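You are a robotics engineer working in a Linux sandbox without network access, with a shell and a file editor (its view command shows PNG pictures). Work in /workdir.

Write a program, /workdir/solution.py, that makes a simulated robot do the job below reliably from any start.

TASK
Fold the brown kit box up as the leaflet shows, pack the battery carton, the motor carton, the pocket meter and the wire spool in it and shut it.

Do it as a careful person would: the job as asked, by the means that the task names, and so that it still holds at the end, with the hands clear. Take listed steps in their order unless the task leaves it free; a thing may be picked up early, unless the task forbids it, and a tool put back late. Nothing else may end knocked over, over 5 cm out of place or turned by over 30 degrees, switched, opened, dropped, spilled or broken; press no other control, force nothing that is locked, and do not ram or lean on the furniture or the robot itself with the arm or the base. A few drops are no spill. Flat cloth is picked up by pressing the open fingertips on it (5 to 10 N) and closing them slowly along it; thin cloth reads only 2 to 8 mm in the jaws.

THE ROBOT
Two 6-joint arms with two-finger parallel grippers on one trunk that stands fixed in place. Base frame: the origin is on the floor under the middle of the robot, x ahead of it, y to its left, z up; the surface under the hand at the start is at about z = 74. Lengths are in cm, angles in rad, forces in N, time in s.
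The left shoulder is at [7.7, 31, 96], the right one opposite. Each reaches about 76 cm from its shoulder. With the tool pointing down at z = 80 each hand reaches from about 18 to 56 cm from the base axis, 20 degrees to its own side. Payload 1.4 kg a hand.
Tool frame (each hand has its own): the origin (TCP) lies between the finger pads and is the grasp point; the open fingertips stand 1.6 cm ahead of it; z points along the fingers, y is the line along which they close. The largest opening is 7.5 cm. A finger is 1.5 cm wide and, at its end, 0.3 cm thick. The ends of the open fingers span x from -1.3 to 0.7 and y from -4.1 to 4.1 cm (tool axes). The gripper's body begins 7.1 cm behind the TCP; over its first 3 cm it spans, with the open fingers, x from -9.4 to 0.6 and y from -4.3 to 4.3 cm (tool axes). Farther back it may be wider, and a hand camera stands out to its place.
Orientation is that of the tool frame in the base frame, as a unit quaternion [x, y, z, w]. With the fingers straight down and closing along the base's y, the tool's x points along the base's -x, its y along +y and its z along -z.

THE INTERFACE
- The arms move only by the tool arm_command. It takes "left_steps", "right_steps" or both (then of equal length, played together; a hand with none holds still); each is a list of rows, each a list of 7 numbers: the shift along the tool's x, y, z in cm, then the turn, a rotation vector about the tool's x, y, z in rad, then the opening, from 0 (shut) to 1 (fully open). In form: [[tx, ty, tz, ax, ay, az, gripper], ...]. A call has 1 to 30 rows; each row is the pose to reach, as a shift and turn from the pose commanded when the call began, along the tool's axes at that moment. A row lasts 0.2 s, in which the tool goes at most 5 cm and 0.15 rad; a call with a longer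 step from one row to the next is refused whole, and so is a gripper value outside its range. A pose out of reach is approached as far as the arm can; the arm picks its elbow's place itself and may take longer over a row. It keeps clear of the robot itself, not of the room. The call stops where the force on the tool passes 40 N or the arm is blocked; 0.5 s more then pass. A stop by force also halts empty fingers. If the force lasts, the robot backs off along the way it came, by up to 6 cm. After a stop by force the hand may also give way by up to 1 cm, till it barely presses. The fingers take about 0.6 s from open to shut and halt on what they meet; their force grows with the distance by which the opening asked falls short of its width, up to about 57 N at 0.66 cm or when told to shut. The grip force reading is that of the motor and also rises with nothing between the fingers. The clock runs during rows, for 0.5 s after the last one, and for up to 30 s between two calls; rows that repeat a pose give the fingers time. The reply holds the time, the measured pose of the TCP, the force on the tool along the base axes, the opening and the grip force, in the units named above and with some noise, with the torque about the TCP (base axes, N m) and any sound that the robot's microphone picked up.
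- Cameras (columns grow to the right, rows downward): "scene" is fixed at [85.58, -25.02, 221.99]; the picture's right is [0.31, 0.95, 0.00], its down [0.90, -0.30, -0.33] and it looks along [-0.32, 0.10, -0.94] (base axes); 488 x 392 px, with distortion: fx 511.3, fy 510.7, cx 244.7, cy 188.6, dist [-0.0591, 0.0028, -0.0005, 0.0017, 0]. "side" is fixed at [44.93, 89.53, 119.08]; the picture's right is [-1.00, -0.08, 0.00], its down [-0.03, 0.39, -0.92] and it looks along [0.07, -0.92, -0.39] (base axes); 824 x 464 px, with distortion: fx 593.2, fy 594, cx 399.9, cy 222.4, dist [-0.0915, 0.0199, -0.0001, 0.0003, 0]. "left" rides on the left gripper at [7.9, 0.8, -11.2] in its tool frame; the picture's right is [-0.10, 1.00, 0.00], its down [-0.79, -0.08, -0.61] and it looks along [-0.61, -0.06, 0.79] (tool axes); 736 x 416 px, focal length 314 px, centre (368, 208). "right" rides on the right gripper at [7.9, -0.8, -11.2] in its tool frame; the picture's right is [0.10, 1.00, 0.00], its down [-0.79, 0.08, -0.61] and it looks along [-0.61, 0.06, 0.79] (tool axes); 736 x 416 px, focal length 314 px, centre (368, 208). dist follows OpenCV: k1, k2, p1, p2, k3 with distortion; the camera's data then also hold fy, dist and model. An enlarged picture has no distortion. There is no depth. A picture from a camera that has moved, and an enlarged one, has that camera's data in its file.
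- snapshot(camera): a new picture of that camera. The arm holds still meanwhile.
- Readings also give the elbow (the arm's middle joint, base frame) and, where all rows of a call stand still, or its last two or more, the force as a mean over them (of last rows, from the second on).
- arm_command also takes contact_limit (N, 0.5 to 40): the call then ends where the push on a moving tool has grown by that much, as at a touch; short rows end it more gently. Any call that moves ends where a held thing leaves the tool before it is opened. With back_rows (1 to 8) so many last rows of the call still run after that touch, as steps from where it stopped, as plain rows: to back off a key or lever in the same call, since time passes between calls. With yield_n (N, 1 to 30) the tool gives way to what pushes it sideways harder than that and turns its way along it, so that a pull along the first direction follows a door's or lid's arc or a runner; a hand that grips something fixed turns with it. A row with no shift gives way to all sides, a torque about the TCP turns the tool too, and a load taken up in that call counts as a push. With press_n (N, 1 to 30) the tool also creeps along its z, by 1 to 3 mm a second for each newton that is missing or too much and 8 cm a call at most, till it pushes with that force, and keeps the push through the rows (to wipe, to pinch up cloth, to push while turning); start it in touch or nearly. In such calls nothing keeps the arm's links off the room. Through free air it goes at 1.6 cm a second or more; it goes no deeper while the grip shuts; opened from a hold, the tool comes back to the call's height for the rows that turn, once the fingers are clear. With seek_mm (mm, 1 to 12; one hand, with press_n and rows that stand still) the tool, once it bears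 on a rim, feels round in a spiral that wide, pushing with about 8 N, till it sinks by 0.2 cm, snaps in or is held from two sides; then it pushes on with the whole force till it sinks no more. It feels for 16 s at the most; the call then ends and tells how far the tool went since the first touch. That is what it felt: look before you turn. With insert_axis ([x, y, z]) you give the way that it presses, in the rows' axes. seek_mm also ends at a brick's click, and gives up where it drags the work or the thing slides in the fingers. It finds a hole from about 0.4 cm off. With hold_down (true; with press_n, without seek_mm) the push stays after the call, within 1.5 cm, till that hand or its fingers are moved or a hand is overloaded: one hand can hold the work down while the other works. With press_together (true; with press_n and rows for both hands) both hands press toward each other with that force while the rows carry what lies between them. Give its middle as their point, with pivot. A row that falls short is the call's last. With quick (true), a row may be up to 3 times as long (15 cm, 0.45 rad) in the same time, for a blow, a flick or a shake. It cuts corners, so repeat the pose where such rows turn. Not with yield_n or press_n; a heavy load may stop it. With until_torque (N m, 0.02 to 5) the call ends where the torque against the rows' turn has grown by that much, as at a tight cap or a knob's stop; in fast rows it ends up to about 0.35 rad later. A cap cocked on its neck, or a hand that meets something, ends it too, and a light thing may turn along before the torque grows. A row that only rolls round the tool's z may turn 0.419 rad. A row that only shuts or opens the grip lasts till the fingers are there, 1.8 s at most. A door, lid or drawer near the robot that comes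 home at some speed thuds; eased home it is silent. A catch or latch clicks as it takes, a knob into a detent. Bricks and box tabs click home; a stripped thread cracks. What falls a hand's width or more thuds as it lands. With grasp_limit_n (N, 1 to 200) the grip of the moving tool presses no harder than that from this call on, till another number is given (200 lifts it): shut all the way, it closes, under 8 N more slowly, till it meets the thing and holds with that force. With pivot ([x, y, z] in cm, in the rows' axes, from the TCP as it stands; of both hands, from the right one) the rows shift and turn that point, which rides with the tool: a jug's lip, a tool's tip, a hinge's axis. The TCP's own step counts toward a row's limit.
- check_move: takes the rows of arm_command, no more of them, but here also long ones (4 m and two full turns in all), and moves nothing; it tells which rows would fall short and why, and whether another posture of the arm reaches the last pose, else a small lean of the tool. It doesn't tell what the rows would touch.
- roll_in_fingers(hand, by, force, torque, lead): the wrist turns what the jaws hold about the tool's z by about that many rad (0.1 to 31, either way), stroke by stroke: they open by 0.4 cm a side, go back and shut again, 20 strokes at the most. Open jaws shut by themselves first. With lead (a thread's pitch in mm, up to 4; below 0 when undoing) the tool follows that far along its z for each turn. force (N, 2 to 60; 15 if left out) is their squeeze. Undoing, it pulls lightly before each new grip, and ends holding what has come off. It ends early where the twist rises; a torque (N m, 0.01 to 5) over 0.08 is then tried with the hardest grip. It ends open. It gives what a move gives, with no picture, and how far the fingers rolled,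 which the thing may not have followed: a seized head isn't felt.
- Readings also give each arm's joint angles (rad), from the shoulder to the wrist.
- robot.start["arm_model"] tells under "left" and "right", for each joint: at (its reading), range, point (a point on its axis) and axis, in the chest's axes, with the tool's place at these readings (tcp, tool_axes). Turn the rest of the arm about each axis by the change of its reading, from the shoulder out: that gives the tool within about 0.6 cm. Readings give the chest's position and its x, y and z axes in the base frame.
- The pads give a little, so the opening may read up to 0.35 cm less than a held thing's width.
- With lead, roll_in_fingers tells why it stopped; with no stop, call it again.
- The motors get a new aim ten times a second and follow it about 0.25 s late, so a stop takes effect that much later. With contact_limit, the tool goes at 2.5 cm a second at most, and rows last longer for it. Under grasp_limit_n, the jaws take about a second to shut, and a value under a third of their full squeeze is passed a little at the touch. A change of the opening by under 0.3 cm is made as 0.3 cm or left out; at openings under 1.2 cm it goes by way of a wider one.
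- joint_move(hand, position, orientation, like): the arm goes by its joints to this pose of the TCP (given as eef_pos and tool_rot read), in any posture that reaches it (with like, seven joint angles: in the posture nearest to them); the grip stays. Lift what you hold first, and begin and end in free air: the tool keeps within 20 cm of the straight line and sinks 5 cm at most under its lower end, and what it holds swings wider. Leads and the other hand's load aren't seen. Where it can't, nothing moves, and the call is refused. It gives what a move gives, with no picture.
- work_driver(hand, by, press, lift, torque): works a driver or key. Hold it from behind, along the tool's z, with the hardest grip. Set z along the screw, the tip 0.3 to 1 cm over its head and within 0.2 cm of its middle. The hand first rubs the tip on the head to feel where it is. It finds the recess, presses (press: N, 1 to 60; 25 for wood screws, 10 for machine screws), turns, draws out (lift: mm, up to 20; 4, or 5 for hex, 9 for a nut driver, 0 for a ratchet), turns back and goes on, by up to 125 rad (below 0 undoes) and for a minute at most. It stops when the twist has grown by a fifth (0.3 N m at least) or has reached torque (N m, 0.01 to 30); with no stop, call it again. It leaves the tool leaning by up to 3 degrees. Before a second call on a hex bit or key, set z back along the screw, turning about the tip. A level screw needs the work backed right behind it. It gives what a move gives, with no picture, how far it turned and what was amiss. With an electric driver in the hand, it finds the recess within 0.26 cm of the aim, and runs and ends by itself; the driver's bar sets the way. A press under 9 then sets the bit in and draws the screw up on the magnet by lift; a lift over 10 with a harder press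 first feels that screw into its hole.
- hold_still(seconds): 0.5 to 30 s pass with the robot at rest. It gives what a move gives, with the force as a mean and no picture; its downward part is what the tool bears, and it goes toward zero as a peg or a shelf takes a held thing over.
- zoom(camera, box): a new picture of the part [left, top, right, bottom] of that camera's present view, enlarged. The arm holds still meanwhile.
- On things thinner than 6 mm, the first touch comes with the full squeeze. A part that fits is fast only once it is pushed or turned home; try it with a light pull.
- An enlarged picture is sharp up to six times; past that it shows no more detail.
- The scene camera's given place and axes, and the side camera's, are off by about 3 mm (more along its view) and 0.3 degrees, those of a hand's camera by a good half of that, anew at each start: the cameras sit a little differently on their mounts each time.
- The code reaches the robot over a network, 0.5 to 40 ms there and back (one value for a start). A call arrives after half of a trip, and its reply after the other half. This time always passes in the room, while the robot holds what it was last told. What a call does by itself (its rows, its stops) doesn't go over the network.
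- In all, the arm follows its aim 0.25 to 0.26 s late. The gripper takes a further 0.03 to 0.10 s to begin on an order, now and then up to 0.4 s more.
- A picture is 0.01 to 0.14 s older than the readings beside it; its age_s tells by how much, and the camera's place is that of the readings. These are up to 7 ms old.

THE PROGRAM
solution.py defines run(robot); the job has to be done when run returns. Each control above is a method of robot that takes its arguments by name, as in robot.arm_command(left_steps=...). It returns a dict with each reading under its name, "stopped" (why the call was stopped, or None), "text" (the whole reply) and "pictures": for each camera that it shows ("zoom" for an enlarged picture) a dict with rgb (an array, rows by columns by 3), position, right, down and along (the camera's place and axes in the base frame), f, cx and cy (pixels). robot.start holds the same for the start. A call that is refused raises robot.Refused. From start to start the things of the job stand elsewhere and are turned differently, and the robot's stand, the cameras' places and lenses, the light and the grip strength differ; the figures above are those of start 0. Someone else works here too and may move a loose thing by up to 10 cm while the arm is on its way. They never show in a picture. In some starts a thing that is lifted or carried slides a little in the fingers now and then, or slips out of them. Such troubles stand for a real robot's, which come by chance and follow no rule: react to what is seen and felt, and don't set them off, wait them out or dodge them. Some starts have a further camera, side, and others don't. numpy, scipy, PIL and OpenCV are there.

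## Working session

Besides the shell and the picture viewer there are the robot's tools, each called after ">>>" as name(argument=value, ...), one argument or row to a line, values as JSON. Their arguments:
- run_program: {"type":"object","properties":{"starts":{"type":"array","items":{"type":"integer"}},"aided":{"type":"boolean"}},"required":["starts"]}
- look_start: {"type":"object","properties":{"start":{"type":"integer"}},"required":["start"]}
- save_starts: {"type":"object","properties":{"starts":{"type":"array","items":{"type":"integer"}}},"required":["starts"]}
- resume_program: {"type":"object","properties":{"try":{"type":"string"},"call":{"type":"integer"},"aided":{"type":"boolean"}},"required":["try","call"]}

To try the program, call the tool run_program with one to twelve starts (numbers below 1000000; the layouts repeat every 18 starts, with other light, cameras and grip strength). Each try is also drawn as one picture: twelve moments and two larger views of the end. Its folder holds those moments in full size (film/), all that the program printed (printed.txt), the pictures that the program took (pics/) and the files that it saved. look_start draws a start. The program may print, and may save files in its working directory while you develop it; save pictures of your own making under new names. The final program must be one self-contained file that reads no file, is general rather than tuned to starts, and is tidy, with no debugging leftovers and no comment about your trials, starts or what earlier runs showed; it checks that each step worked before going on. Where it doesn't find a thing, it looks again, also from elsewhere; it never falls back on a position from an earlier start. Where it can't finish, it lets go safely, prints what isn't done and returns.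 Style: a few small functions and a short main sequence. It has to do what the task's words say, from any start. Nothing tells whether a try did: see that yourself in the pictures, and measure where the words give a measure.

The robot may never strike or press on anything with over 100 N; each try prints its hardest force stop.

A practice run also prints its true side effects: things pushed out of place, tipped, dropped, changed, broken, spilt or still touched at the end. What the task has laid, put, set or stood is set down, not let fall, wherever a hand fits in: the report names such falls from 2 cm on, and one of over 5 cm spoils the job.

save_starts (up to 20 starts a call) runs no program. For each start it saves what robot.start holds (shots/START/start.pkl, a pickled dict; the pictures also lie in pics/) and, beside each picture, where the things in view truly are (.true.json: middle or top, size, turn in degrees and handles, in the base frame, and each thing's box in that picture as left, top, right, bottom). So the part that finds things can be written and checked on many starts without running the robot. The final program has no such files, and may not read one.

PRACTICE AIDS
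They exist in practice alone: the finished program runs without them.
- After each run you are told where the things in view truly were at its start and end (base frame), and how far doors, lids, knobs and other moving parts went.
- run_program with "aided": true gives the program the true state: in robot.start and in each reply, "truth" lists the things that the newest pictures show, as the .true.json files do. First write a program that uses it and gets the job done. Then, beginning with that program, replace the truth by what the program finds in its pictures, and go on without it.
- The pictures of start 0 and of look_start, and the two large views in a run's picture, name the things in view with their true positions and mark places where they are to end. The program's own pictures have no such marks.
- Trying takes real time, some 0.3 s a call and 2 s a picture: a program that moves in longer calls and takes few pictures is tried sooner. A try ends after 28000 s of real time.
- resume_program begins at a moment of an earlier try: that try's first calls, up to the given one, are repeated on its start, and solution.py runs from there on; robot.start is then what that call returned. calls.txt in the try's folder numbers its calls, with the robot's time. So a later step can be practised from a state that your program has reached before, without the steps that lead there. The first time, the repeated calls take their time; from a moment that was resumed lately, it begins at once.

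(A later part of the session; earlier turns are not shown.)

View /workdir/dev/m130.png

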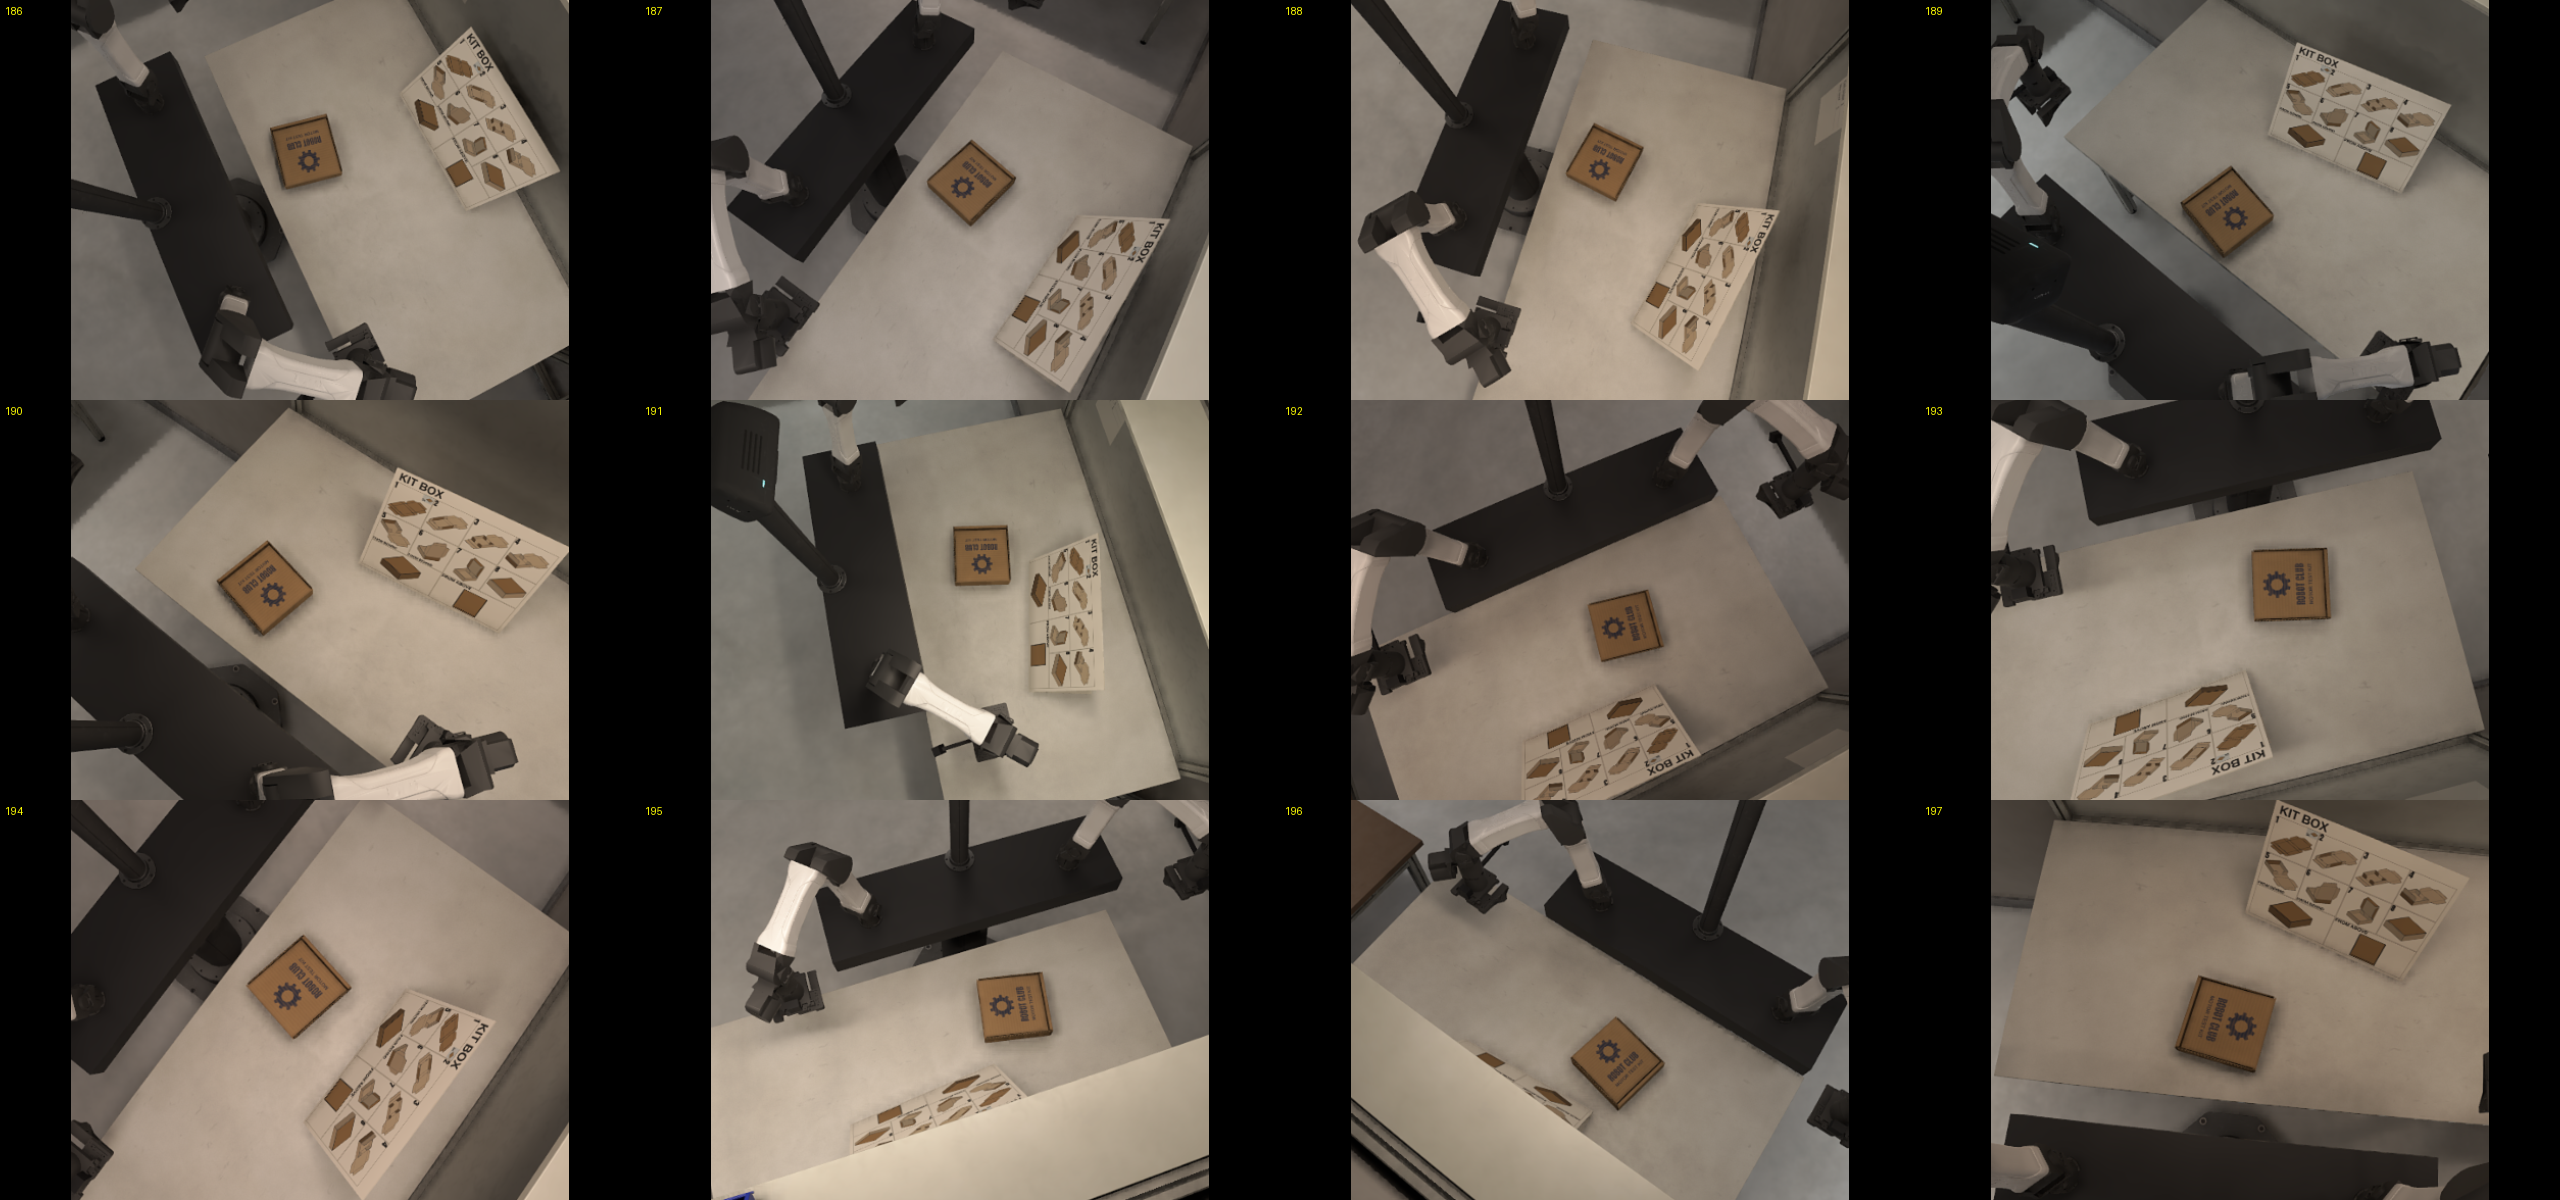

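View /workdir/dev/z130.png

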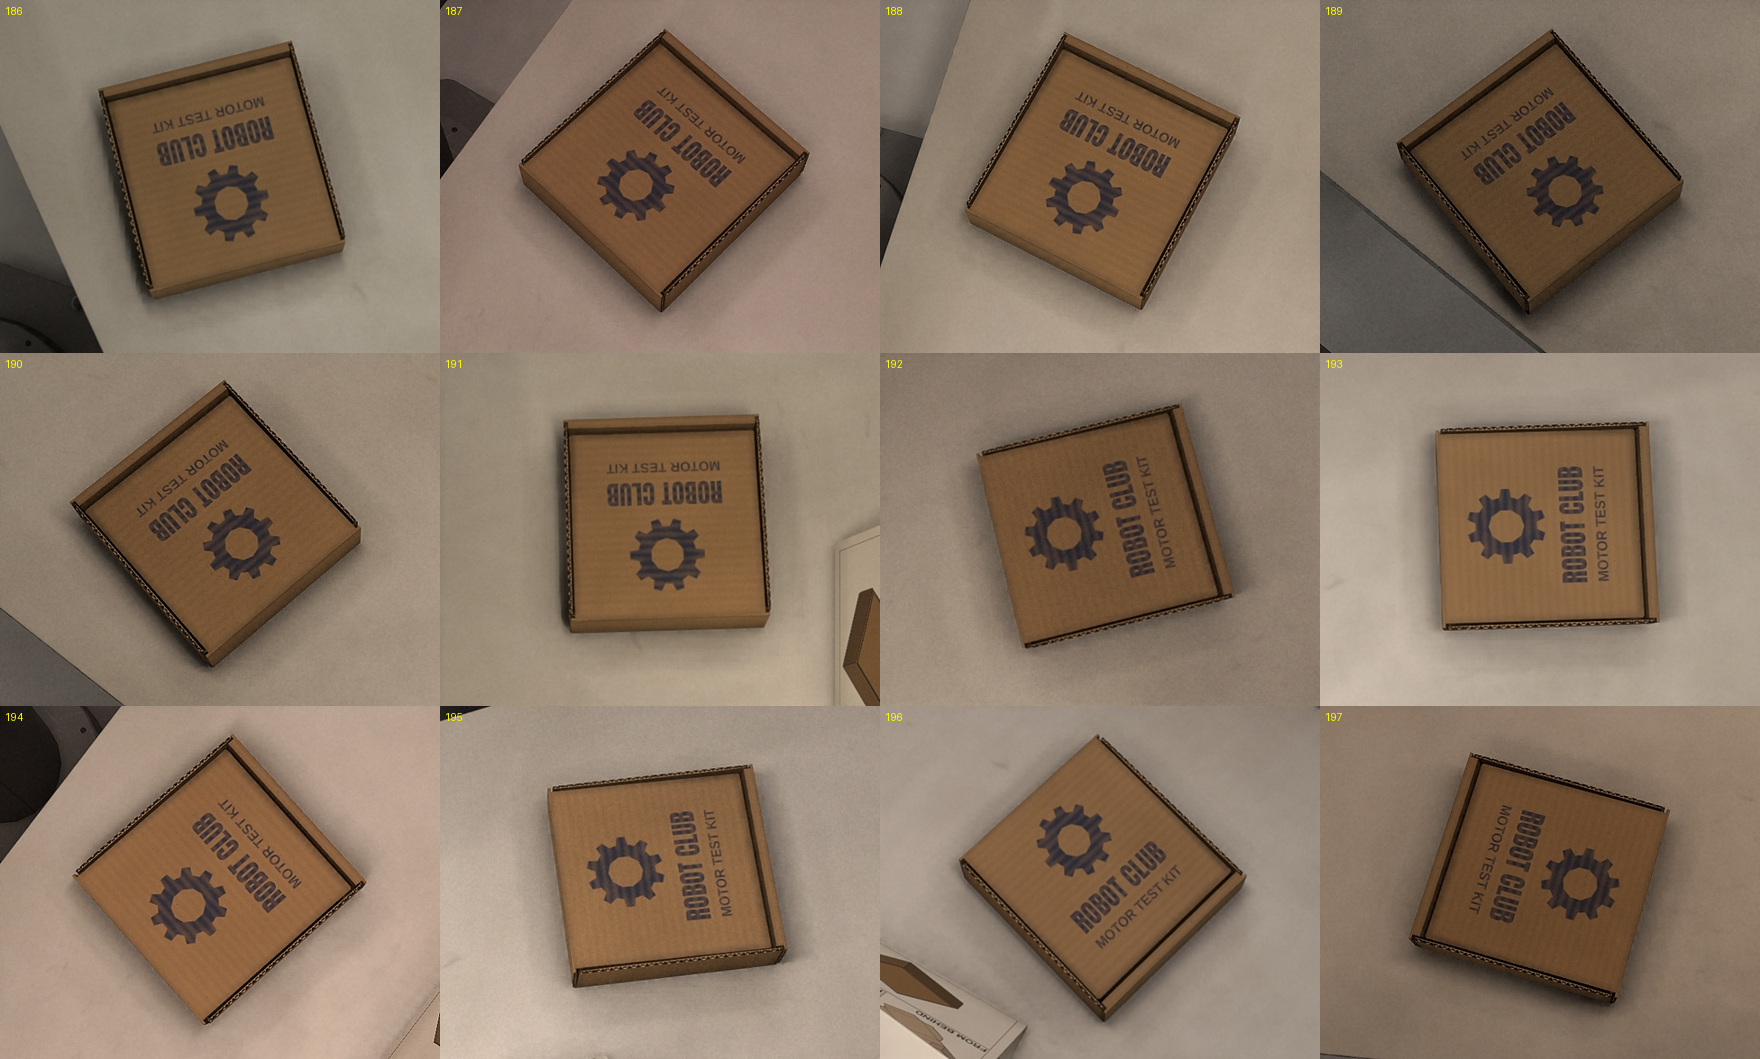

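>>> run_program(
  starts=[216,217,218,219,220,221,234,235,236,237,238,239],
)

```text
start 216: the program ran to its end; ended at 1167 s after 575 calls; force stops 0; side effects: none; picture: runs/131_start216/film.png
truly, at the start (base frame, cm): brown kit box middle [41.7, -27.0, 74.1], turned -170.0 degrees; battery carton middle [42.9, 27.7, 74.8], turned 105.0 degrees; brown kit box inside top [41.7, -27.2, 74.3], turned -170.0 degrees; motor carton middle [42.5, 6.3, 75.1], turned 75.0 degrees; pocket meter middle [68.8, 7.2, 75.0], turned -96.0 degrees; wire spool middle [46.1, 16.0, 75.0], turned -116.0 degrees; brown kit box right front ear middle [28.9, -17.3, 74.1], turned to -0.0 degrees (shut 90.0, open 0.0); brown kit box wall top middle [39.3, -12.9, 74.1], turned to -0.0 degrees (shut 90.0, open 0.0); brown kit box inner wall middle [38.9, -10.2, 74.1], turned to 0.0 degrees (shut 90.0, open 0.0); brown kit box front wall middle [39.8, -15.6, 74.1], turned to -0.0 degrees (shut 90.0, open 0.0); brown kit box right side middle [30.8, -28.9, 74.1], turned to 0.0 degrees (shut 90.0, open 0.0); brown kit box left front ear middle [50.6, -13.6, 74.1], turned to -0.0 degrees (shut 90.0, open 0.0); brown kit box left side middle [52.6, -25.2, 74.1], turned to 0.0 degrees (shut 90.0, open 0.0); brown kit box right back ear middle [32.8, -40.2, 74.1], turned to 0.0 degrees (shut 90.0, open 0.0); brown kit box back wall middle [43.7, -38.4, 74.1], turned to -0.0 degrees (shut 90.0, open 0.0); brown kit box left back ear middle [54.5, -36.5, 74.1], turned to 0.0 degrees (shut 90.0, open 0.0)
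truly, at the end (base frame, cm): brown kit box middle [40.7, 0.5, 74.1], turned 168.0 degrees; battery carton middle [43.4, -3.4, 75.1], turned 168.0 degrees; brown kit box inside top [40.7, 0.3, 74.3], turned 168.0 degrees; motor carton middle [37.3, -2.0, 75.4], turned 168.0 degrees; pocket meter middle [45.0, 2.9, 75.3], turned -12.0 degrees; wire spool middle [38.5, 4.6, 75.3], turned -87.0 degrees
truly, parts that move: brown kit box right front ear turns from 90 (shut) to 0 (open) degrees: -0 at the start, -19.4 to 151.8 on the way, 89.6 at the end; brown kit box wall top turns from 90 (shut) to 0 (open) degrees: -0 at the start, -0.2 to 98.4 on the way, 86.8 at the end; brown kit box inner wall turns from 90 (shut) to 0 (open) degrees: 0 at the start, -0.2 to 108.1 on the way, 92.4 at the end; brown kit box front wall turns from 90 (shut) to 0 (open) degrees: -0 at the start, -0 to 90.6 on the way, 89.4 at the end; brown kit box right side turns from 90 (shut) to 0 (open) degrees: 0 at the start, 0 to 143.1 on the way, 89.5 at the end; brown kit box left front ear turns from 90 (shut) to 0 (open) degrees: -0 at the start, -0 to 147.6 on the way, 89.6 at the end; brown kit box left side turns from 90 (shut) to 0 (open) degrees: 0 at the start, 0 to 121.1 on the way, 89.5 at the end; brown kit box right back ear turns from 90 (shut) to 0 (open) degrees: 0 at the start, -19.4 to 158.4 on the way, 91.8 at the end
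The box is folded, packed and shut.

start 217: the program ran to its end; ended at 1049 s after 524 calls; force stops 0; side effects: none; picture: runs/131_start217/film.png
truly, at the start (base frame, cm): brown kit box middle [32.0, -14.7, 74.1], turned 169.0 degrees; battery carton middle [28.2, 15.4, 74.8], turned -9.0 degrees; brown kit box inside top [31.9, -14.9, 74.3], turned 169.0 degrees; motor carton middle [30.6, 25.7, 75.1], turned 96.0 degrees; pocket meter middle [40.6, 16.7, 75.0], turned -72.0 degrees; wire spool middle [44.8, 36.9, 75.0], turned 178.0 degrees; brown kit box right front ear middle [23.4, -1.0, 74.1], turned to -0.0 degrees (shut 90.0, open 0.0); brown kit box front wall middle [34.2, -3.4, 74.1], turned to -0.0 degrees (shut 90.0, open 0.0); brown kit box wall top middle [34.8, -0.7, 74.1], turned to -0.0 degrees (shut 90.0, open 0.0); brown kit box right side middle [21.1, -12.5, 74.1], turned to 0.0 degrees (shut 90.0, open 0.0); brown kit box inner wall middle [35.3, 2.0, 74.1], turned to 0.0 degrees (shut 90.0, open 0.0); brown kit box left front ear middle [45.1, -5.4, 74.1], turned to -0.0 degrees (shut 90.0, open 0.0); brown kit box left side middle [42.8, -16.9, 74.1], turned to 0.0 degrees (shut 90.0, open 0.0); brown kit box right back ear middle [18.9, -23.8, 74.1], turned to 0.0 degrees (shut 90.0, open 0.0); brown kit box back wall middle [29.7, -26.1, 74.1], turned to -0.0 degrees (shut 90.0, open 0.0); brown kit box left back ear middle [40.5, -28.2, 74.1], turned to 0.0 degrees (shut 90.0, open 0.0)
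truly, at the end (base frame, cm): brown kit box middle [40.9, 0.6, 74.1], turned 168.0 degrees; battery carton middle [43.6, -3.1, 75.1], turned 79.0 degrees; brown kit box inside top [40.8, 0.5, 74.3], turned 168.0 degrees; motor carton middle [36.9, -1.8, 75.4], turned 168.0 degrees; pocket meter middle [45.3, 3.3, 75.3], turned -12.0 degrees; wire spool middle [38.4, 4.8, 75.3], turned -169.0 degrees
truly, parts that move: brown kit box right front ear turns from 90 (shut) to 0 (open) degrees: -0 at the start, -26.5 to 149 on the way, 89.6 at the end; brown kit box front wall turns from 90 (shut) to 0 (open) degrees: -0 at the start, -0 to 90.6 on the way, 89.4 at the end; brown kit box wall top turns from 90 (shut) to 0 (open) degrees: -0 at the start, -0.3 to 98.5 on the way, 88.3 at the end; brown kit box right side turns from 90 (shut) to 0 (open) degrees: 0 at the start, 0 to 145.7 on the way, 89.6 at the end; brown kit box inner wall turns from 90 (shut) to 0 (open) degrees: 0 at the start, -0.2 to 110.1 on the way, 90.9 at the end; brown kit box left front ear turns from 90 (shut) to 0 (open) degrees: -0 at the start, -0.2 to 151.6 on the way, 89.6 at the end; brown kit box left side turns from 90 (shut) to 0 (open) degrees: 0 at the start, 0 to 125 on the way, 90 at the end; brown kit box right back ear turns from 90 (shut) to 0 (open) degrees: 0 at the start, -26.5 to 162.5 on the way, 90 at the end
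The box is folded, packed and shut.

start 218: the program ran to its end; ended at 1114 s after 548 calls; force stops 0; side effects: none; picture: runs/131_start218/film.png
truly, at the start (base frame, cm): brown kit box middle [38.2, -5.9, 74.1], turned 150.0 degrees; battery carton middle [38.7, 26.8, 74.8], turned -158.0 degrees; brown kit box inside top [38.1, -6.0, 74.3], turned 150.0 degrees; motor carton middle [66.0, 28.5, 75.1], turned 178.0 degrees; pocket meter middle [30.0, 33.0, 75.0], turned -50.0 degrees; wire spool middle [54.7, 14.3, 75.0], turned 92.0 degrees; brown kit box right side middle [28.5, -0.4, 74.1], turned to 0.0 degrees (shut 90.0, open 0.0); brown kit box right back ear middle [22.9, -10.4, 74.1], turned to 0.0 degrees (shut 90.0, open 0.0); brown kit box right front ear middle [34.4, 9.8, 74.1], turned to -0.0 degrees (shut 90.0, open 0.0); brown kit box back wall middle [32.4, -15.9, 74.1], turned to -0.0 degrees (shut 90.0, open 0.0); brown kit box front wall middle [43.9, 4.2, 74.1], turned to -0.0 degrees (shut 90.0, open 0.0); brown kit box wall top middle [45.3, 6.6, 74.1], turned to -0.0 degrees (shut 90.0, open 0.0); brown kit box right lid wing middle [18.0, -20.8, 74.1], turned to 0.0 degrees (shut 90.0, open 0.0); brown kit box inner wall middle [46.6, 8.9, 74.1], turned to -0.0 degrees (shut 90.0, open 0.0); brown kit box left side middle [47.8, -11.3, 74.1], turned to 0.0 degrees (shut 90.0, open 0.0); brown kit box lid middle [27.0, -25.5, 74.1], turned to 0.0 degrees (shut 90.0, open 0.0)
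truly, at the end (base frame, cm): brown kit box middle [40.8, 0.5, 74.1], turned 168.0 degrees; battery carton middle [43.4, -3.5, 75.1], turned 167.0 degrees; brown kit box inside top [40.7, 0.3, 74.3], turned 168.0 degrees; motor carton middle [36.5, -1.9, 75.4], turned 169.0 degrees; pocket meter middle [45.0, 3.0, 75.3], turned -12.0 degrees; wire spool middle [38.3, 4.4, 75.3], turned -148.0 degrees
truly, parts that move: brown kit box right side turns from 90 (shut) to 0 (open) degrees: 0 at the start, 0 to 145.9 on the way, 89.5 at the end; brown kit box right back ear turns from 90 (shut) to 0 (open) degrees: 0 at the start, -26.9 to 165.6 on the way, 91.9 at the end; brown kit box right front ear turns from 90 (shut) to 0 (open) degrees: -0 at the start, -26.9 to 149.4 on the way, 89.6 at the end; brown kit box back wall turns from 90 (shut) to 0 (open) degrees: -0 at the start, -0.7 to 90.5 on the way, 89.6 at the end; brown kit box front wall turns from 90 (shut) to 0 (open) degrees: -0 at the start, -0 to 90.6 on the way, 89.4 at the end; brown kit box wall top turns from 90 (shut) to 0 (open) degrees: -0 at the start, -0.2 to 98.1 on the way, 86.9 at the end; brown kit box right lid wing turns from 90 (shut) to 0 (open) degrees: 0 at the start, 0 to 153.4 on the way, 87.8 at the end; brown kit box inner wall turns from 90 (shut) to 0 (open) degrees: -0 at the start, -0.2 to 110.4 on the way, 92.2 at the end
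clear_table: the battery carton is not in the jaws
The box is folded, packed and shut.

start 219: the program ran to its end; ended at 1128 s after 557 calls; force stops 0; side effects: none; picture: runs/131_start219/film.png
truly, at the start (base frame, cm): brown kit box middle [48.1, -15.3, 74.1], turned -175.0 degrees; battery carton middle [38.4, 19.2, 74.8], turned 78.0 degrees; brown kit box inside top [48.1, -15.5, 74.3], turned -175.0 degrees; motor carton middle [42.7, 9.0, 75.1], turned -166.0 degrees; pocket meter middle [55.1, 16.1, 75.0], turned 149.0 degrees; wire spool middle [55.1, 24.9, 75.0], turned -73.0 degrees; brown kit box right front ear middle [36.0, -4.6, 74.1], turned to -0.0 degrees (shut 90.0, open 0.0); brown kit box right side middle [37.0, -16.3, 74.1], turned to 0.0 degrees (shut 90.0, open 0.0); brown kit box front wall middle [47.0, -3.8, 74.1], turned to -0.0 degrees (shut 90.0, open 0.0); brown kit box inner wall middle [46.5, 1.6, 74.1], turned to 0.0 degrees (shut 90.0, open 0.0); brown kit box wall top middle [46.8, -1.1, 74.1], turned to -0.0 degrees (shut 90.0, open 0.0); brown kit box right back ear middle [38.1, -27.8, 74.1], turned to 0.0 degrees (shut 90.0, open 0.0); brown kit box back wall middle [49.1, -26.8, 74.1], turned to -0.0 degrees (shut 90.0, open 0.0); brown kit box left front ear middle [58.0, -2.6, 74.1], turned to -0.0 degrees (shut 90.0, open 0.0); brown kit box left side middle [59.1, -14.3, 74.1], turned to 0.0 degrees (shut 90.0, open 0.0); brown kit box right lid wing middle [40.1, -39.1, 74.1], turned to 0.0 degrees (shut 90.0, open 0.0)
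truly, at the end (base frame, cm): brown kit box middle [41.3, 1.0, 74.1], turned 168.0 degrees; battery carton middle [44.2, -2.8, 75.1], turned 167.0 degrees; brown kit box inside top [41.3, 0.8, 74.3], turned 168.0 degrees; motor carton middle [37.5, -1.4, 75.4], turned 168.0 degrees; pocket meter middle [45.4, 3.5, 75.3], turned 169.0 degrees; wire spool middle [38.9, 5.2, 75.3], turned -4.0 degrees
truly, parts that move: brown kit box right front ear turns from 90 (shut) to 0 (open) degrees: -0 at the start, -70.2 to 147.1 on the way, 89.6 at the end; brown kit box right side turns from 90 (shut) to 0 (open) degrees: 0 at the start, 0 to 158.4 on the way, 89.8 at the end; brown kit box front wall turns from 90 (shut) to 0 (open) degrees: -0 at the start, -0 to 90.6 on the way, 89.4 at the end; brown kit box inner wall turns from 90 (shut) to 0 (open) degrees: 0 at the start, 0 to 108.5 on the way, 93.9 at the end; brown kit box wall top turns from 90 (shut) to 0 (open) degrees: -0 at the start, -0 to 97.9 on the way, 85.2 at the end; brown kit box right back ear turns from 90 (shut) to 0 (open) degrees: 0 at the start, -70.2 to 160.7 on the way, 89.6 at the end; brown kit box back wall turns from 90 (shut) to 0 (open) degrees: -0 at the start, -1 to 90.5 on the way, 89 at the end; brown kit box left front ear turns from 90 (shut) to 0 (open) degrees: -0 at the start, -0 to 150.3 on the way, 89.6 at the end
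The box is folded, packed and shut.

start 220: the program ran to its end; ended at 1061 s after 533 calls; force stops 0; side effects: none; picture: runs/131_start220/film.png
truly, at the start (base frame, cm): brown kit box middle [37.3, -13.9, 74.1], turned 167.0 degrees; battery carton middle [29.8, 24.0, 74.8], turned 165.0 degrees; brown kit box inside top [37.2, -14.0, 74.3], turned 167.0 degrees; motor carton middle [46.8, 11.7, 75.1], turned -11.0 degrees; pocket meter middle [37.5, 15.8, 75.0], turned -69.0 degrees; wire spool middle [28.1, 12.9, 75.0], turned -84.0 degrees; brown kit box right front ear middle [29.2, 0.1, 74.1], turned to -0.0 degrees (shut 90.0, open 0.0); brown kit box right side middle [26.5, -11.4, 74.1], turned to 0.0 degrees (shut 90.0, open 0.0); brown kit box front wall middle [39.9, -2.6, 74.1], turned to -0.0 degrees (shut 90.0, open 0.0); brown kit box wall top middle [40.5, 0.1, 74.1], turned to -0.0 degrees (shut 90.0, open 0.0); brown kit box inner wall middle [41.1, 2.7, 74.1], turned to 0.0 degrees (shut 90.0, open 0.0); brown kit box right back ear middle [23.9, -22.6, 74.1], turned to 0.0 degrees (shut 90.0, open 0.0); brown kit box back wall middle [34.6, -25.2, 74.1], turned to -0.0 degrees (shut 90.0, open 0.0); brown kit box left front ear middle [50.7, -5.0, 74.1], turned to -0.0 degrees (shut 90.0, open 0.0); brown kit box left side middle [48.0, -16.4, 74.1], turned to 0.0 degrees (shut 90.0, open 0.0); brown kit box left back ear middle [45.4, -27.6, 74.1], turned to 0.0 degrees (shut 90.0, open 0.0)
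truly, at the end (base frame, cm): brown kit box middle [41.0, 0.8, 74.1], turned 168.0 degrees; battery carton middle [43.7, -3.3, 75.1], turned 168.0 degrees; brown kit box inside top [41.0, 0.6, 74.3], turned 168.0 degrees; motor carton middle [37.2, -1.8, 75.4], turned -12.0 degrees; pocket meter middle [45.6, 3.3, 75.3], turned -12.0 degrees; wire spool middle [38.7, 4.8, 75.3], turned -47.0 degrees
truly, parts that move: brown kit box right front ear turns from 90 (shut) to 0 (open) degrees: -0 at the start, -70.5 to 151.4 on the way, 89.6 at the end; brown kit box right side turns from 90 (shut) to 0 (open) degrees: 0 at the start, 0 to 158.5 on the way, 89.8 at the end; brown kit box front wall turns from 90 (shut) to 0 (open) degrees: -0 at the start, -0 to 90.6 on the way, 89.4 at the end; brown kit box wall top turns from 90 (shut) to 0 (open) degrees: -0 at the start, -0.2 to 98.3 on the way, 88.1 at the end; brown kit box inner wall turns from 90 (shut) to 0 (open) degrees: 0 at the start, -0.1 to 109.5 on the way, 91 at the end; brown kit box right back ear turns from 90 (shut) to 0 (open) degrees: 0 at the start, -70.5 to 161.4 on the way, 89.5 at the end; brown kit box back wall turns from 90 (shut) to 0 (open) degrees: -0 at the start, -0.8 to 90.5 on the way, 87.6 at the end; brown kit box left front ear turns from 90 (shut) to 0 (open) degrees: -0 at the start, -0 to 150.4 on the way, 89.6 at the end
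The box is folded, packed and shut.

start 221: the program ran to its end; ended at 1109 s after 555 calls; force stops 1, the hardest at 40 N; side effects: none; picture: runs/131_start221/film.png
truly, at the start (base frame, cm): brown kit box middle [49.1, -12.3, 74.1], turned -178.0 degrees; battery carton middle [40.0, 18.1, 74.8], turned -115.0 degrees; brown kit box inside top [49.1, -12.4, 74.3], turned -178.0 degrees; motor carton middle [49.0, 18.0, 75.1], turned -66.0 degrees; pocket meter middle [46.0, 30.8, 75.0], turned -150.0 degrees; wire spool middle [56.6, 22.4, 75.0], turned 13.0 degrees; brown kit box right front ear middle [37.6, -0.9, 74.1], turned to -0.0 degrees (shut 90.0, open 0.0); brown kit box right side middle [38.1, -12.7, 74.1], turned to 0.0 degrees (shut 90.0, open 0.0); brown kit box right back ear middle [38.5, -24.2, 74.1], turned to 0.0 degrees (shut 90.0, open 0.0); brown kit box front wall middle [48.7, -0.7, 74.1], turned to -0.0 degrees (shut 90.0, open 0.0); brown kit box wall top middle [48.6, 2.1, 74.1], turned to -0.0 degrees (shut 90.0, open 0.0); brown kit box inner wall middle [48.5, 4.7, 74.1], turned to 0.0 degrees (shut 90.0, open 0.0); brown kit box back wall middle [49.6, -23.8, 74.1], turned to -0.0 degrees (shut 90.0, open 0.0); brown kit box right lid wing middle [39.9, -35.6, 74.1], turned to 0.0 degrees (shut 90.0, open 0.0); brown kit box left front ear middle [59.7, -0.1, 74.1], turned to -0.0 degrees (shut 90.0, open 0.0); brown kit box left side middle [60.2, -11.8, 74.1], turned to 0.0 degrees (shut 90.0, open 0.0)
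truly, at the end (base frame, cm): brown kit box middle [41.2, 1.3, 74.1], turned 169.0 degrees; battery carton middle [44.0, -2.5, 75.1], turned 169.0 degrees; brown kit box inside top [41.1, 1.1, 74.3], turned 169.0 degrees; motor carton middle [37.5, -1.1, 75.4], turned -12.0 degrees; pocket meter middle [45.2, 3.8, 75.3], turned 169.0 degrees; wire spool middle [38.5, 5.4, 75.3], turned 81.0 degrees
truly, parts that move: brown kit box right front ear turns from 90 (shut) to 0 (open) degrees: -0 at the start, -27.2 to 148.1 on the way, 89.6 at the end; brown kit box right side turns from 90 (shut) to 0 (open) degrees: 0 at the start, 0 to 146 on the way, 89.6 at the end; brown kit box right back ear turns from 90 (shut) to 0 (open) degrees: 0 at the start, -27.2 to 162.9 on the way, 91.7 at the end; brown kit box front wall turns from 90 (shut) to 0 (open) degrees: -0 at the start, -0 to 90.6 on the way, 89.4 at the end; brown kit box wall top turns from 90 (shut) to 0 (open) degrees: -0 at the start, -0.1 to 98 on the way, 86.1 at the end; brown kit box inner wall turns from 90 (shut) to 0 (open) degrees: 0 at the start, -0.1 to 110.3 on the way, 93 at the end; brown kit box back wall turns from 90 (shut) to 0 (open) degrees: -0 at the start, -1.1 to 90.5 on the way, 89.1 at the end; brown kit box right lid wing turns from 90 (shut) to 0 (open) degrees: 0 at the start, 0 to 152.4 on the way, 87.8 at the end
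The box is folded, packed and shut.

start 234: the program ran to its end; ended at 1157 s after 561 calls; force stops 0; side effects: none; picture: runs/131_start234/film.png
truly, at the start (base frame, cm): brown kit box middle [41.7, -27.0, 74.1], turned -170.0 degrees; battery carton middle [42.9, 27.7, 74.8], turned 105.0 degrees; brown kit box inside top [41.7, -27.2, 74.3], turned -170.0 degrees; motor carton middle [42.5, 6.3, 75.1], turned 75.0 degrees; pocket meter middle [68.8, 7.2, 75.0], turned -96.0 degrees; wire spool middle [46.1, 16.0, 75.0], turned -116.0 degrees; brown kit box right front ear middle [28.9, -17.3, 74.1], turned to -0.0 degrees (shut 90.0, open 0.0); brown kit box wall top middle [39.3, -12.9, 74.1], turned to -0.0 degrees (shut 90.0, open 0.0); brown kit box inner wall middle [38.9, -10.2, 74.1], turned to 0.0 degrees (shut 90.0, open 0.0); brown kit box front wall middle [39.8, -15.6, 74.1], turned to -0.0 degrees (shut 90.0, open 0.0); brown kit box right side middle [30.8, -28.9, 74.1], turned to 0.0 degrees (shut 90.0, open 0.0); brown kit box left front ear middle [50.6, -13.6, 74.1], turned to -0.0 degrees (shut 90.0, open 0.0); brown kit box left side middle [52.6, -25.2, 74.1], turned to 0.0 degrees (shut 90.0, open 0.0); brown kit box right back ear middle [32.8, -40.2, 74.1], turned to 0.0 degrees (shut 90.0, open 0.0); brown kit box back wall middle [43.7, -38.4, 74.1], turned to -0.0 degrees (shut 90.0, open 0.0); brown kit box left back ear middle [54.5, -36.5, 74.1], turned to 0.0 degrees (shut 90.0, open 0.0)
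truly, at the end (base frame, cm): brown kit box middle [41.0, 1.1, 74.1], turned 169.0 degrees; battery carton middle [43.6, -2.7, 75.1], turned 169.0 degrees; brown kit box inside top [41.0, 0.9, 74.3], turned 169.0 degrees; motor carton middle [37.2, -1.6, 75.4], turned 169.0 degrees; pocket meter middle [44.9, 3.7, 75.3], turned -11.0 degrees; wire spool middle [38.4, 5.0, 75.3], turned -84.0 degrees
truly, parts that move: brown kit box right front ear turns from 90 (shut) to 0 (open) degrees: -0 at the start, -25.8 to 150.4 on the way, 89.6 at the end; brown kit box wall top turns from 90 (shut) to 0 (open) degrees: -0 at the start, -0.1 to 98.4 on the way, 87.2 at the end; brown kit box inner wall turns from 90 (shut) to 0 (open) degrees: 0 at the start, -0.2 to 109.3 on the way, 92 at the end; brown kit box front wall turns from 90 (shut) to 0 (open) degrees: -0 at the start, -0 to 90.6 on the way, 89.4 at the end; brown kit box right side turns from 90 (shut) to 0 (open) degrees: 0 at the start, 0 to 145.4 on the way, 89.5 at the end; brown kit box left front ear turns from 90 (shut) to 0 (open) degrees: -0 at the start, -0 to 148.3 on the way, 89.6 at the end; brown kit box left side turns from 90 (shut) to 0 (open) degrees: 0 at the start, 0 to 121.3 on the way, 89.5 at the end; brown kit box right back ear turns from 90 (shut) to 0 (open) degrees: 0 at the start, -25.7 to 159.5 on the way, 91.4 at the end
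The box is folded, packed and shut.

start 235: the program ran to its end; ended at 1060 s after 522 calls; force stops 0; side effects: none; picture: runs/131_start235/film.png
truly, at the start (base frame, cm): brown kit box middle [32.0, -14.7, 74.1], turned 169.0 degrees; battery carton middle [28.2, 15.5, 74.8], turned -8.0 degrees; brown kit box inside top [31.9, -14.9, 74.3], turned 169.0 degrees; motor carton middle [30.6, 25.7, 75.1], turned 96.0 degrees; pocket meter middle [40.6, 16.7, 75.0], turned -72.0 degrees; wire spool middle [44.7, 36.9, 75.0], turned 178.0 degrees; brown kit box right front ear middle [23.4, -1.0, 74.1], turned to -0.0 degrees (shut 90.0, open 0.0); brown kit box front wall middle [34.2, -3.3, 74.1], turned to -0.0 degrees (shut 90.0, open 0.0); brown kit box wall top middle [34.8, -0.7, 74.1], turned to -0.0 degrees (shut 90.0, open 0.0); brown kit box right side middle [21.1, -12.5, 74.1], turned to 0.0 degrees (shut 90.0, open 0.0); brown kit box inner wall middle [35.3, 2.0, 74.1], turned to 0.0 degrees (shut 90.0, open 0.0); brown kit box left front ear middle [45.1, -5.4, 74.1], turned to -0.0 degrees (shut 90.0, open 0.0); brown kit box left side middle [42.8, -16.9, 74.1], turned to 0.0 degrees (shut 90.0, open 0.0); brown kit box right back ear middle [18.9, -23.8, 74.1], turned to 0.0 degrees (shut 90.0, open 0.0); brown kit box back wall middle [29.7, -26.1, 74.1], turned to -0.0 degrees (shut 90.0, open 0.0); brown kit box left back ear middle [40.5, -28.2, 74.1], turned to 0.0 degrees (shut 90.0, open 0.0)
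truly, at the end (base frame, cm): brown kit box middle [41.5, 1.0, 74.1], turned 168.0 degrees; battery carton middle [44.3, -2.9, 75.1], turned 79.0 degrees; brown kit box inside top [41.5, 0.8, 74.3], turned 168.0 degrees; motor carton middle [37.6, -1.1, 75.4], turned 171.0 degrees; pocket meter middle [39.1, 5.0, 75.3], turned -10.0 degrees; wire spool middle [46.5, 4.2, 75.3], turned -170.0 degrees
truly, parts that move: brown kit box right front ear turns from 90 (shut) to 0 (open) degrees: -0 at the start, -63.4 to 145.6 on the way, 89.6 at the end; brown kit box front wall turns from 90 (shut) to 0 (open) degrees: -0 at the start, -0 to 90.6 on the way, 89.4 at the end; brown kit box wall top turns from 90 (shut) to 0 (open) degrees: -0 at the start, -0.3 to 97.8 on the way, 88.2 at the end; brown kit box right side turns from 90 (shut) to 0 (open) degrees: 0 at the start, 0 to 156.4 on the way, 90 at the end; brown kit box inner wall turns from 90 (shut) to 0 (open) degrees: 0 at the start, -0.2 to 109.4 on the way, 90.9 at the end; brown kit box left front ear turns from 90 (shut) to 0 (open) degrees: -0 at the start, -0 to 147.7 on the way, 89.6 at the end; brown kit box left side turns from 90 (shut) to 0 (open) degrees: 0 at the start, 0 to 120.5 on the way, 89.6 at the end; brown kit box right back ear turns from 90 (shut) to 0 (open) degrees: 0 at the start, -63.4 to 163 on the way, 89.4 at the end
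The box is folded, packed and shut.

start 236: the program ran to its end; ended at 1134 s after 560 calls; force stops 0; side effects: none; picture: runs/131_start236/film.png
truly, at the start (base frame, cm): brown kit box middle [38.2, -5.9, 74.1], turned 150.0 degrees; battery carton middle [38.7, 26.8, 74.8], turned -158.0 degrees; brown kit box inside top [38.1, -6.0, 74.3], turned 150.0 degrees; motor carton middle [66.0, 28.5, 75.1], turned 178.0 degrees; pocket meter middle [30.0, 33.0, 75.0], turned -50.0 degrees; wire spool middle [54.7, 14.3, 75.0], turned 92.0 degrees; brown kit box right side middle [28.5, -0.4, 74.1], turned to 0.0 degrees (shut 90.0, open 0.0); brown kit box right back ear middle [22.9, -10.4, 74.1], turned to 0.0 degrees (shut 90.0, open 0.0); brown kit box right front ear middle [34.4, 9.8, 74.1], turned to -0.0 degrees (shut 90.0, open 0.0); brown kit box back wall middle [32.4, -15.9, 74.1], turned to -0.0 degrees (shut 90.0, open 0.0); brown kit box front wall middle [43.9, 4.2, 74.1], turned to -0.0 degrees (shut 90.0, open 0.0); brown kit box wall top middle [45.3, 6.6, 74.1], turned to -0.0 degrees (shut 90.0, open 0.0); brown kit box right lid wing middle [18.0, -20.8, 74.1], turned to 0.0 degrees (shut 90.0, open 0.0); brown kit box inner wall middle [46.6, 8.9, 74.1], turned to -0.0 degrees (shut 90.0, open 0.0); brown kit box left side middle [47.8, -11.3, 74.1], turned to 0.0 degrees (shut 90.0, open 0.0); brown kit box lid middle [27.0, -25.5, 74.1], turned to 0.0 degrees (shut 90.0, open 0.0)
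truly, at the end (base frame, cm): brown kit box middle [41.9, 0.7, 74.1], turned 168.0 degrees; battery carton middle [44.6, -3.0, 75.1], turned 169.0 degrees; brown kit box inside top [41.8, 0.6, 74.3], turned 168.0 degrees; motor carton middle [37.8, -1.9, 75.4], turned 168.0 degrees; pocket meter middle [46.1, 3.0, 75.3], turned -12.0 degrees; wire spool middle [39.2, 4.7, 75.3], turned 20.0 degrees
truly, parts that move: brown kit box right side turns from 90 (shut) to 0 (open) degrees: 0 at the start, 0 to 158.7 on the way, 90 at the end; brown kit box right back ear turns from 90 (shut) to 0 (open) degrees: 0 at the start, -71.2 to 166.6 on the way, 89.6 at the end; brown kit box right front ear turns from 90 (shut) to 0 (open) degrees: -0 at the start, -71.2 to 144.1 on the way, 89.6 at the end; brown kit box back wall turns from 90 (shut) to 0 (open) degrees: -0 at the start, -0.8 to 90.5 on the way, 89.6 at the end; brown kit box front wall turns from 90 (shut) to 0 (open) degrees: -0 at the start, -0 to 90.6 on the way, 89.4 at the end; brown kit box wall top turns from 90 (shut) to 0 (open) degrees: -0 at the start, -0.3 to 97.8 on the way, 87.7 at the end; brown kit box right lid wing turns from 90 (shut) to 0 (open) degrees: 0 at the start, 0 to 151.9 on the way, 87.8 at the end; brown kit box inner wall turns from 90 (shut) to 0 (open) degrees: -0 at the start, -0.1 to 109.8 on the way, 91.4 at the end
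pack: the motor carton is not in the jaws
The box is folded, packed and shut.

start 237: the program ran to its end; ended at 1108 s after 544 calls; force stops 0; side effects: none; picture: runs/131_start237/film.png
truly, at the start (base frame, cm): brown kit box middle [48.1, -15.3, 74.1], turned -175.0 degrees; battery carton middle [38.4, 19.2, 74.8], turned 78.0 degrees; brown kit box inside top [48.1, -15.5, 74.3], turned -175.0 degrees; motor carton middle [42.7, 9.0, 75.1], turned -166.0 degrees; pocket meter middle [55.1, 16.1, 75.0], turned 149.0 degrees; wire spool middle [55.1, 24.9, 75.0], turned -73.0 degrees; brown kit box right front ear middle [36.0, -4.6, 74.1], turned to -0.0 degrees (shut 90.0, open 0.0); brown kit box right side middle [37.0, -16.3, 74.1], turned to 0.0 degrees (shut 90.0, open 0.0); brown kit box inner wall middle [46.5, 1.6, 74.1], turned to 0.0 degrees (shut 90.0, open 0.0); brown kit box wall top middle [46.8, -1.1, 74.1], turned to -0.0 degrees (shut 90.0, open 0.0); brown kit box front wall middle [47.0, -3.8, 74.1], turned to -0.0 degrees (shut 90.0, open 0.0); brown kit box right back ear middle [38.1, -27.8, 74.1], turned to 0.0 degrees (shut 90.0, open 0.0); brown kit box left front ear middle [58.0, -2.6, 74.1], turned to -0.0 degrees (shut 90.0, open 0.0); brown kit box back wall middle [49.1, -26.8, 74.1], turned to -0.0 degrees (shut 90.0, open 0.0); brown kit box left side middle [59.1, -14.3, 74.1], turned to 0.0 degrees (shut 90.0, open 0.0); brown kit box right lid wing middle [40.1, -39.1, 74.1], turned to 0.0 degrees (shut 90.0, open 0.0)
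truly, at the end (base frame, cm): brown kit box middle [41.2, 1.1, 74.1], turned 168.0 degrees; battery carton middle [44.0, -2.7, 75.1], turned 169.0 degrees; brown kit box inside top [41.2, 0.9, 74.3], turned 168.0 degrees; motor carton middle [37.5, -1.3, 75.4], turned 169.0 degrees; pocket meter middle [45.6, 3.6, 75.3], turned 168.0 degrees; wire spool middle [38.6, 4.9, 75.3], turned -5.0 degrees
truly, parts that move: brown kit box right front ear turns from 90 (shut) to 0 (open) degrees: -0 at the start, -57.1 to 147.4 on the way, 89.6 at the end; brown kit box right side turns from 90 (shut) to 0 (open) degrees: 0 at the start, 0 to 154.5 on the way, 90 at the end; brown kit box inner wall turns from 90 (shut) to 0 (open) degrees: 0 at the start, -0.1 to 109.9 on the way, 92.2 at the end; brown kit box wall top turns from 90 (shut) to 0 (open) degrees: -0 at the start, -0.2 to 98.2 on the way, 86.9 at the end; brown kit box front wall turns from 90 (shut) to 0 (open) degrees: -0 at the start, -0 to 90.6 on the way, 89.4 at the end; brown kit box right back ear turns from 90 (shut) to 0 (open) degrees: 0 at the start, -57.1 to 162.3 on the way, 89.4 at the end; brown kit box left front ear turns from 90 (shut) to 0 (open) degrees: -0 at the start, -0.5 to 152 on the way, 89.6 at the end; brown kit box back wall turns from 90 (shut) to 0 (open) degrees: -0 at the start, -1 to 90.5 on the way, 87.5 at the end
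The box is folded, packed and shut.

start 238: the program ran to its end; ended at 1067 s after 535 calls; force stops 0; side effects: none; picture: runs/131_start238/film.png
truly, at the start (base frame, cm): brown kit box middle [37.3, -13.9, 74.1], turned 167.0 degrees; battery carton middle [29.8, 24.0, 74.8], turned 165.0 degrees; brown kit box inside top [37.2, -14.0, 74.3], turned 167.0 degrees; motor carton middle [46.8, 11.7, 75.1], turned -11.0 degrees; pocket meter middle [37.5, 15.8, 75.0], turned -69.0 degrees; wire spool middle [28.1, 12.9, 75.0], turned -84.0 degrees; brown kit box right front ear middle [29.2, 0.1, 74.1], turned to -0.0 degrees (shut 90.0, open 0.0); brown kit box right side middle [26.5, -11.4, 74.1], turned to 0.0 degrees (shut 90.0, open 0.0); brown kit box front wall middle [39.9, -2.6, 74.1], turned to -0.0 degrees (shut 90.0, open 0.0); brown kit box wall top middle [40.5, 0.1, 74.1], turned to -0.0 degrees (shut 90.0, open 0.0); brown kit box inner wall middle [41.1, 2.7, 74.1], turned to 0.0 degrees (shut 90.0, open 0.0); brown kit box right back ear middle [23.9, -22.6, 74.1], turned to 0.0 degrees (shut 90.0, open 0.0); brown kit box back wall middle [34.6, -25.2, 74.1], turned to -0.0 degrees (shut 90.0, open 0.0); brown kit box left front ear middle [50.7, -5.0, 74.1], turned to -0.0 degrees (shut 90.0, open 0.0); brown kit box left side middle [48.0, -16.4, 74.1], turned to 0.0 degrees (shut 90.0, open 0.0); brown kit box left back ear middle [45.4, -27.6, 74.1], turned to 0.0 degrees (shut 90.0, open 0.0)
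truly, at the end (base frame, cm): brown kit box middle [41.2, 0.8, 74.1], turned 168.0 degrees; battery carton middle [43.9, -3.2, 75.1], turned 168.0 degrees; brown kit box inside top [41.2, 0.6, 74.3], turned 168.0 degrees; motor carton middle [37.3, -1.7, 75.4], turned -12.0 degrees; pocket meter middle [45.6, 3.4, 75.3], turned -13.0 degrees; wire spool middle [38.4, 4.8, 75.3], turned -40.0 degrees
truly, parts that move: brown kit box right front ear turns from 90 (shut) to 0 (open) degrees: -0 at the start, -68.5 to 151.9 on the way, 89.6 at the end; brown kit box right side turns from 90 (shut) to 0 (open) degrees: 0 at the start, 0 to 157.9 on the way, 89.8 at the end; brown kit box front wall turns from 90 (shut) to 0 (open) degrees: -0 at the start, -0 to 90.6 on the way, 89.4 at the end; brown kit box wall top turns from 90 (shut) to 0 (open) degrees: -0 at the start, -0.1 to 98.3 on the way, 88.7 at the end; brown kit box inner wall turns from 90 (shut) to 0 (open) degrees: 0 at the start, -0.1 to 108.8 on the way, 90.4 at the end; brown kit box right back ear turns from 90 (shut) to 0 (open) degrees: 0 at the start, -68.5 to 164.1 on the way, 89.5 at the end; brown kit box back wall turns from 90 (shut) to 0 (open) degrees: -0 at the start, -1 to 90.6 on the way, 87.6 at the end; brown kit box left front ear turns from 90 (shut) to 0 (open) degrees: -0 at the start, -0 to 150.4 on the way, 89.6 at the end
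The box is folded, packed and shut.

start 239: the program ran to its end; ended at 1140 s after 568 calls; force stops 1, the hardest at 40 N; side effects: none; picture: runs/131_start239/film.png
truly, at the start (base frame, cm): brown kit box middle [49.1, -12.3, 74.1], turned -178.0 degrees; battery carton middle [40.0, 18.1, 74.8], turned -115.0 degrees; brown kit box inside top [49.1, -12.4, 74.3], turned -178.0 degrees; motor carton middle [49.0, 18.0, 75.1], turned -66.0 degrees; pocket meter middle [46.0, 30.8, 75.0], turned -150.0 degrees; wire spool middle [56.6, 22.4, 75.0], turned 13.0 degrees; brown kit box right side middle [38.1, -12.7, 74.1], turned to 0.0 degrees (shut 90.0, open 0.0); brown kit box right front ear middle [37.6, -0.9, 74.1], turned to -0.0 degrees (shut 90.0, open 0.0); brown kit box right back ear middle [38.5, -24.2, 74.1], turned to 0.0 degrees (shut 90.0, open 0.0); brown kit box front wall middle [48.7, -0.7, 74.1], turned to -0.0 degrees (shut 90.0, open 0.0); brown kit box wall top middle [48.6, 2.1, 74.1], turned to -0.0 degrees (shut 90.0, open 0.0); brown kit box inner wall middle [48.5, 4.7, 74.1], turned to 0.0 degrees (shut 90.0, open 0.0); brown kit box back wall middle [49.6, -23.8, 74.1], turned to -0.0 degrees (shut 90.0, open 0.0); brown kit box right lid wing middle [39.9, -35.6, 74.1], turned to 0.0 degrees (shut 90.0, open 0.0); brown kit box left front ear middle [59.7, -0.1, 74.1], turned to -0.0 degrees (shut 90.0, open 0.0); brown kit box left side middle [60.2, -11.8, 74.1], turned to 0.0 degrees (shut 90.0, open 0.0)
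truly, at the end (base frame, cm): brown kit box middle [41.0, 0.7, 74.1], turned 169.0 degrees; battery carton middle [44.0, -3.1, 75.1], turned 169.0 degrees; brown kit box inside top [41.0, 0.5, 74.3], turned 169.0 degrees; motor carton middle [37.2, -2.0, 75.4], turned -12.0 degrees; pocket meter middle [45.1, 3.1, 75.3], turned 168.0 degrees; wire spool middle [38.4, 4.7, 75.3], turned 93.0 degrees
truly, parts that move: brown kit box right side turns from 90 (shut) to 0 (open) degrees: 0 at the start, 0 to 144.8 on the way, 89.6 at the end; brown kit box right front ear turns from 90 (shut) to 0 (open) degrees: -0 at the start, -23.9 to 147.7 on the way, 89.6 at the end; brown kit box right back ear turns from 90 (shut) to 0 (open) degrees: 0 at the start, -23.9 to 163.6 on the way, 91.5 at the end; brown kit box front wall turns from 90 (shut) to 0 (open) degrees: -0 at the start, -0 to 90.7 on the way, 89.4 at the end; brown kit box wall top turns from 90 (shut) to 0 (open) degrees: -0 at the start, -0.4 to 98.4 on the way, 87 at the end; brown kit box inner wall turns from 90 (shut) to 0 (open) degrees: 0 at the start, -0.2 to 109.1 on the way, 92.2 at the end; brown kit box back wall turns from 90 (shut) to 0 (open) degrees: -0 at the start, -0.7 to 90.5 on the way, 89 at the end; brown kit box right lid wing turns from 90 (shut) to 0 (open) degrees: 0 at the start, 0 to 152.1 on the way, 87.8 at the end
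The box is folded, packed and shut.
```

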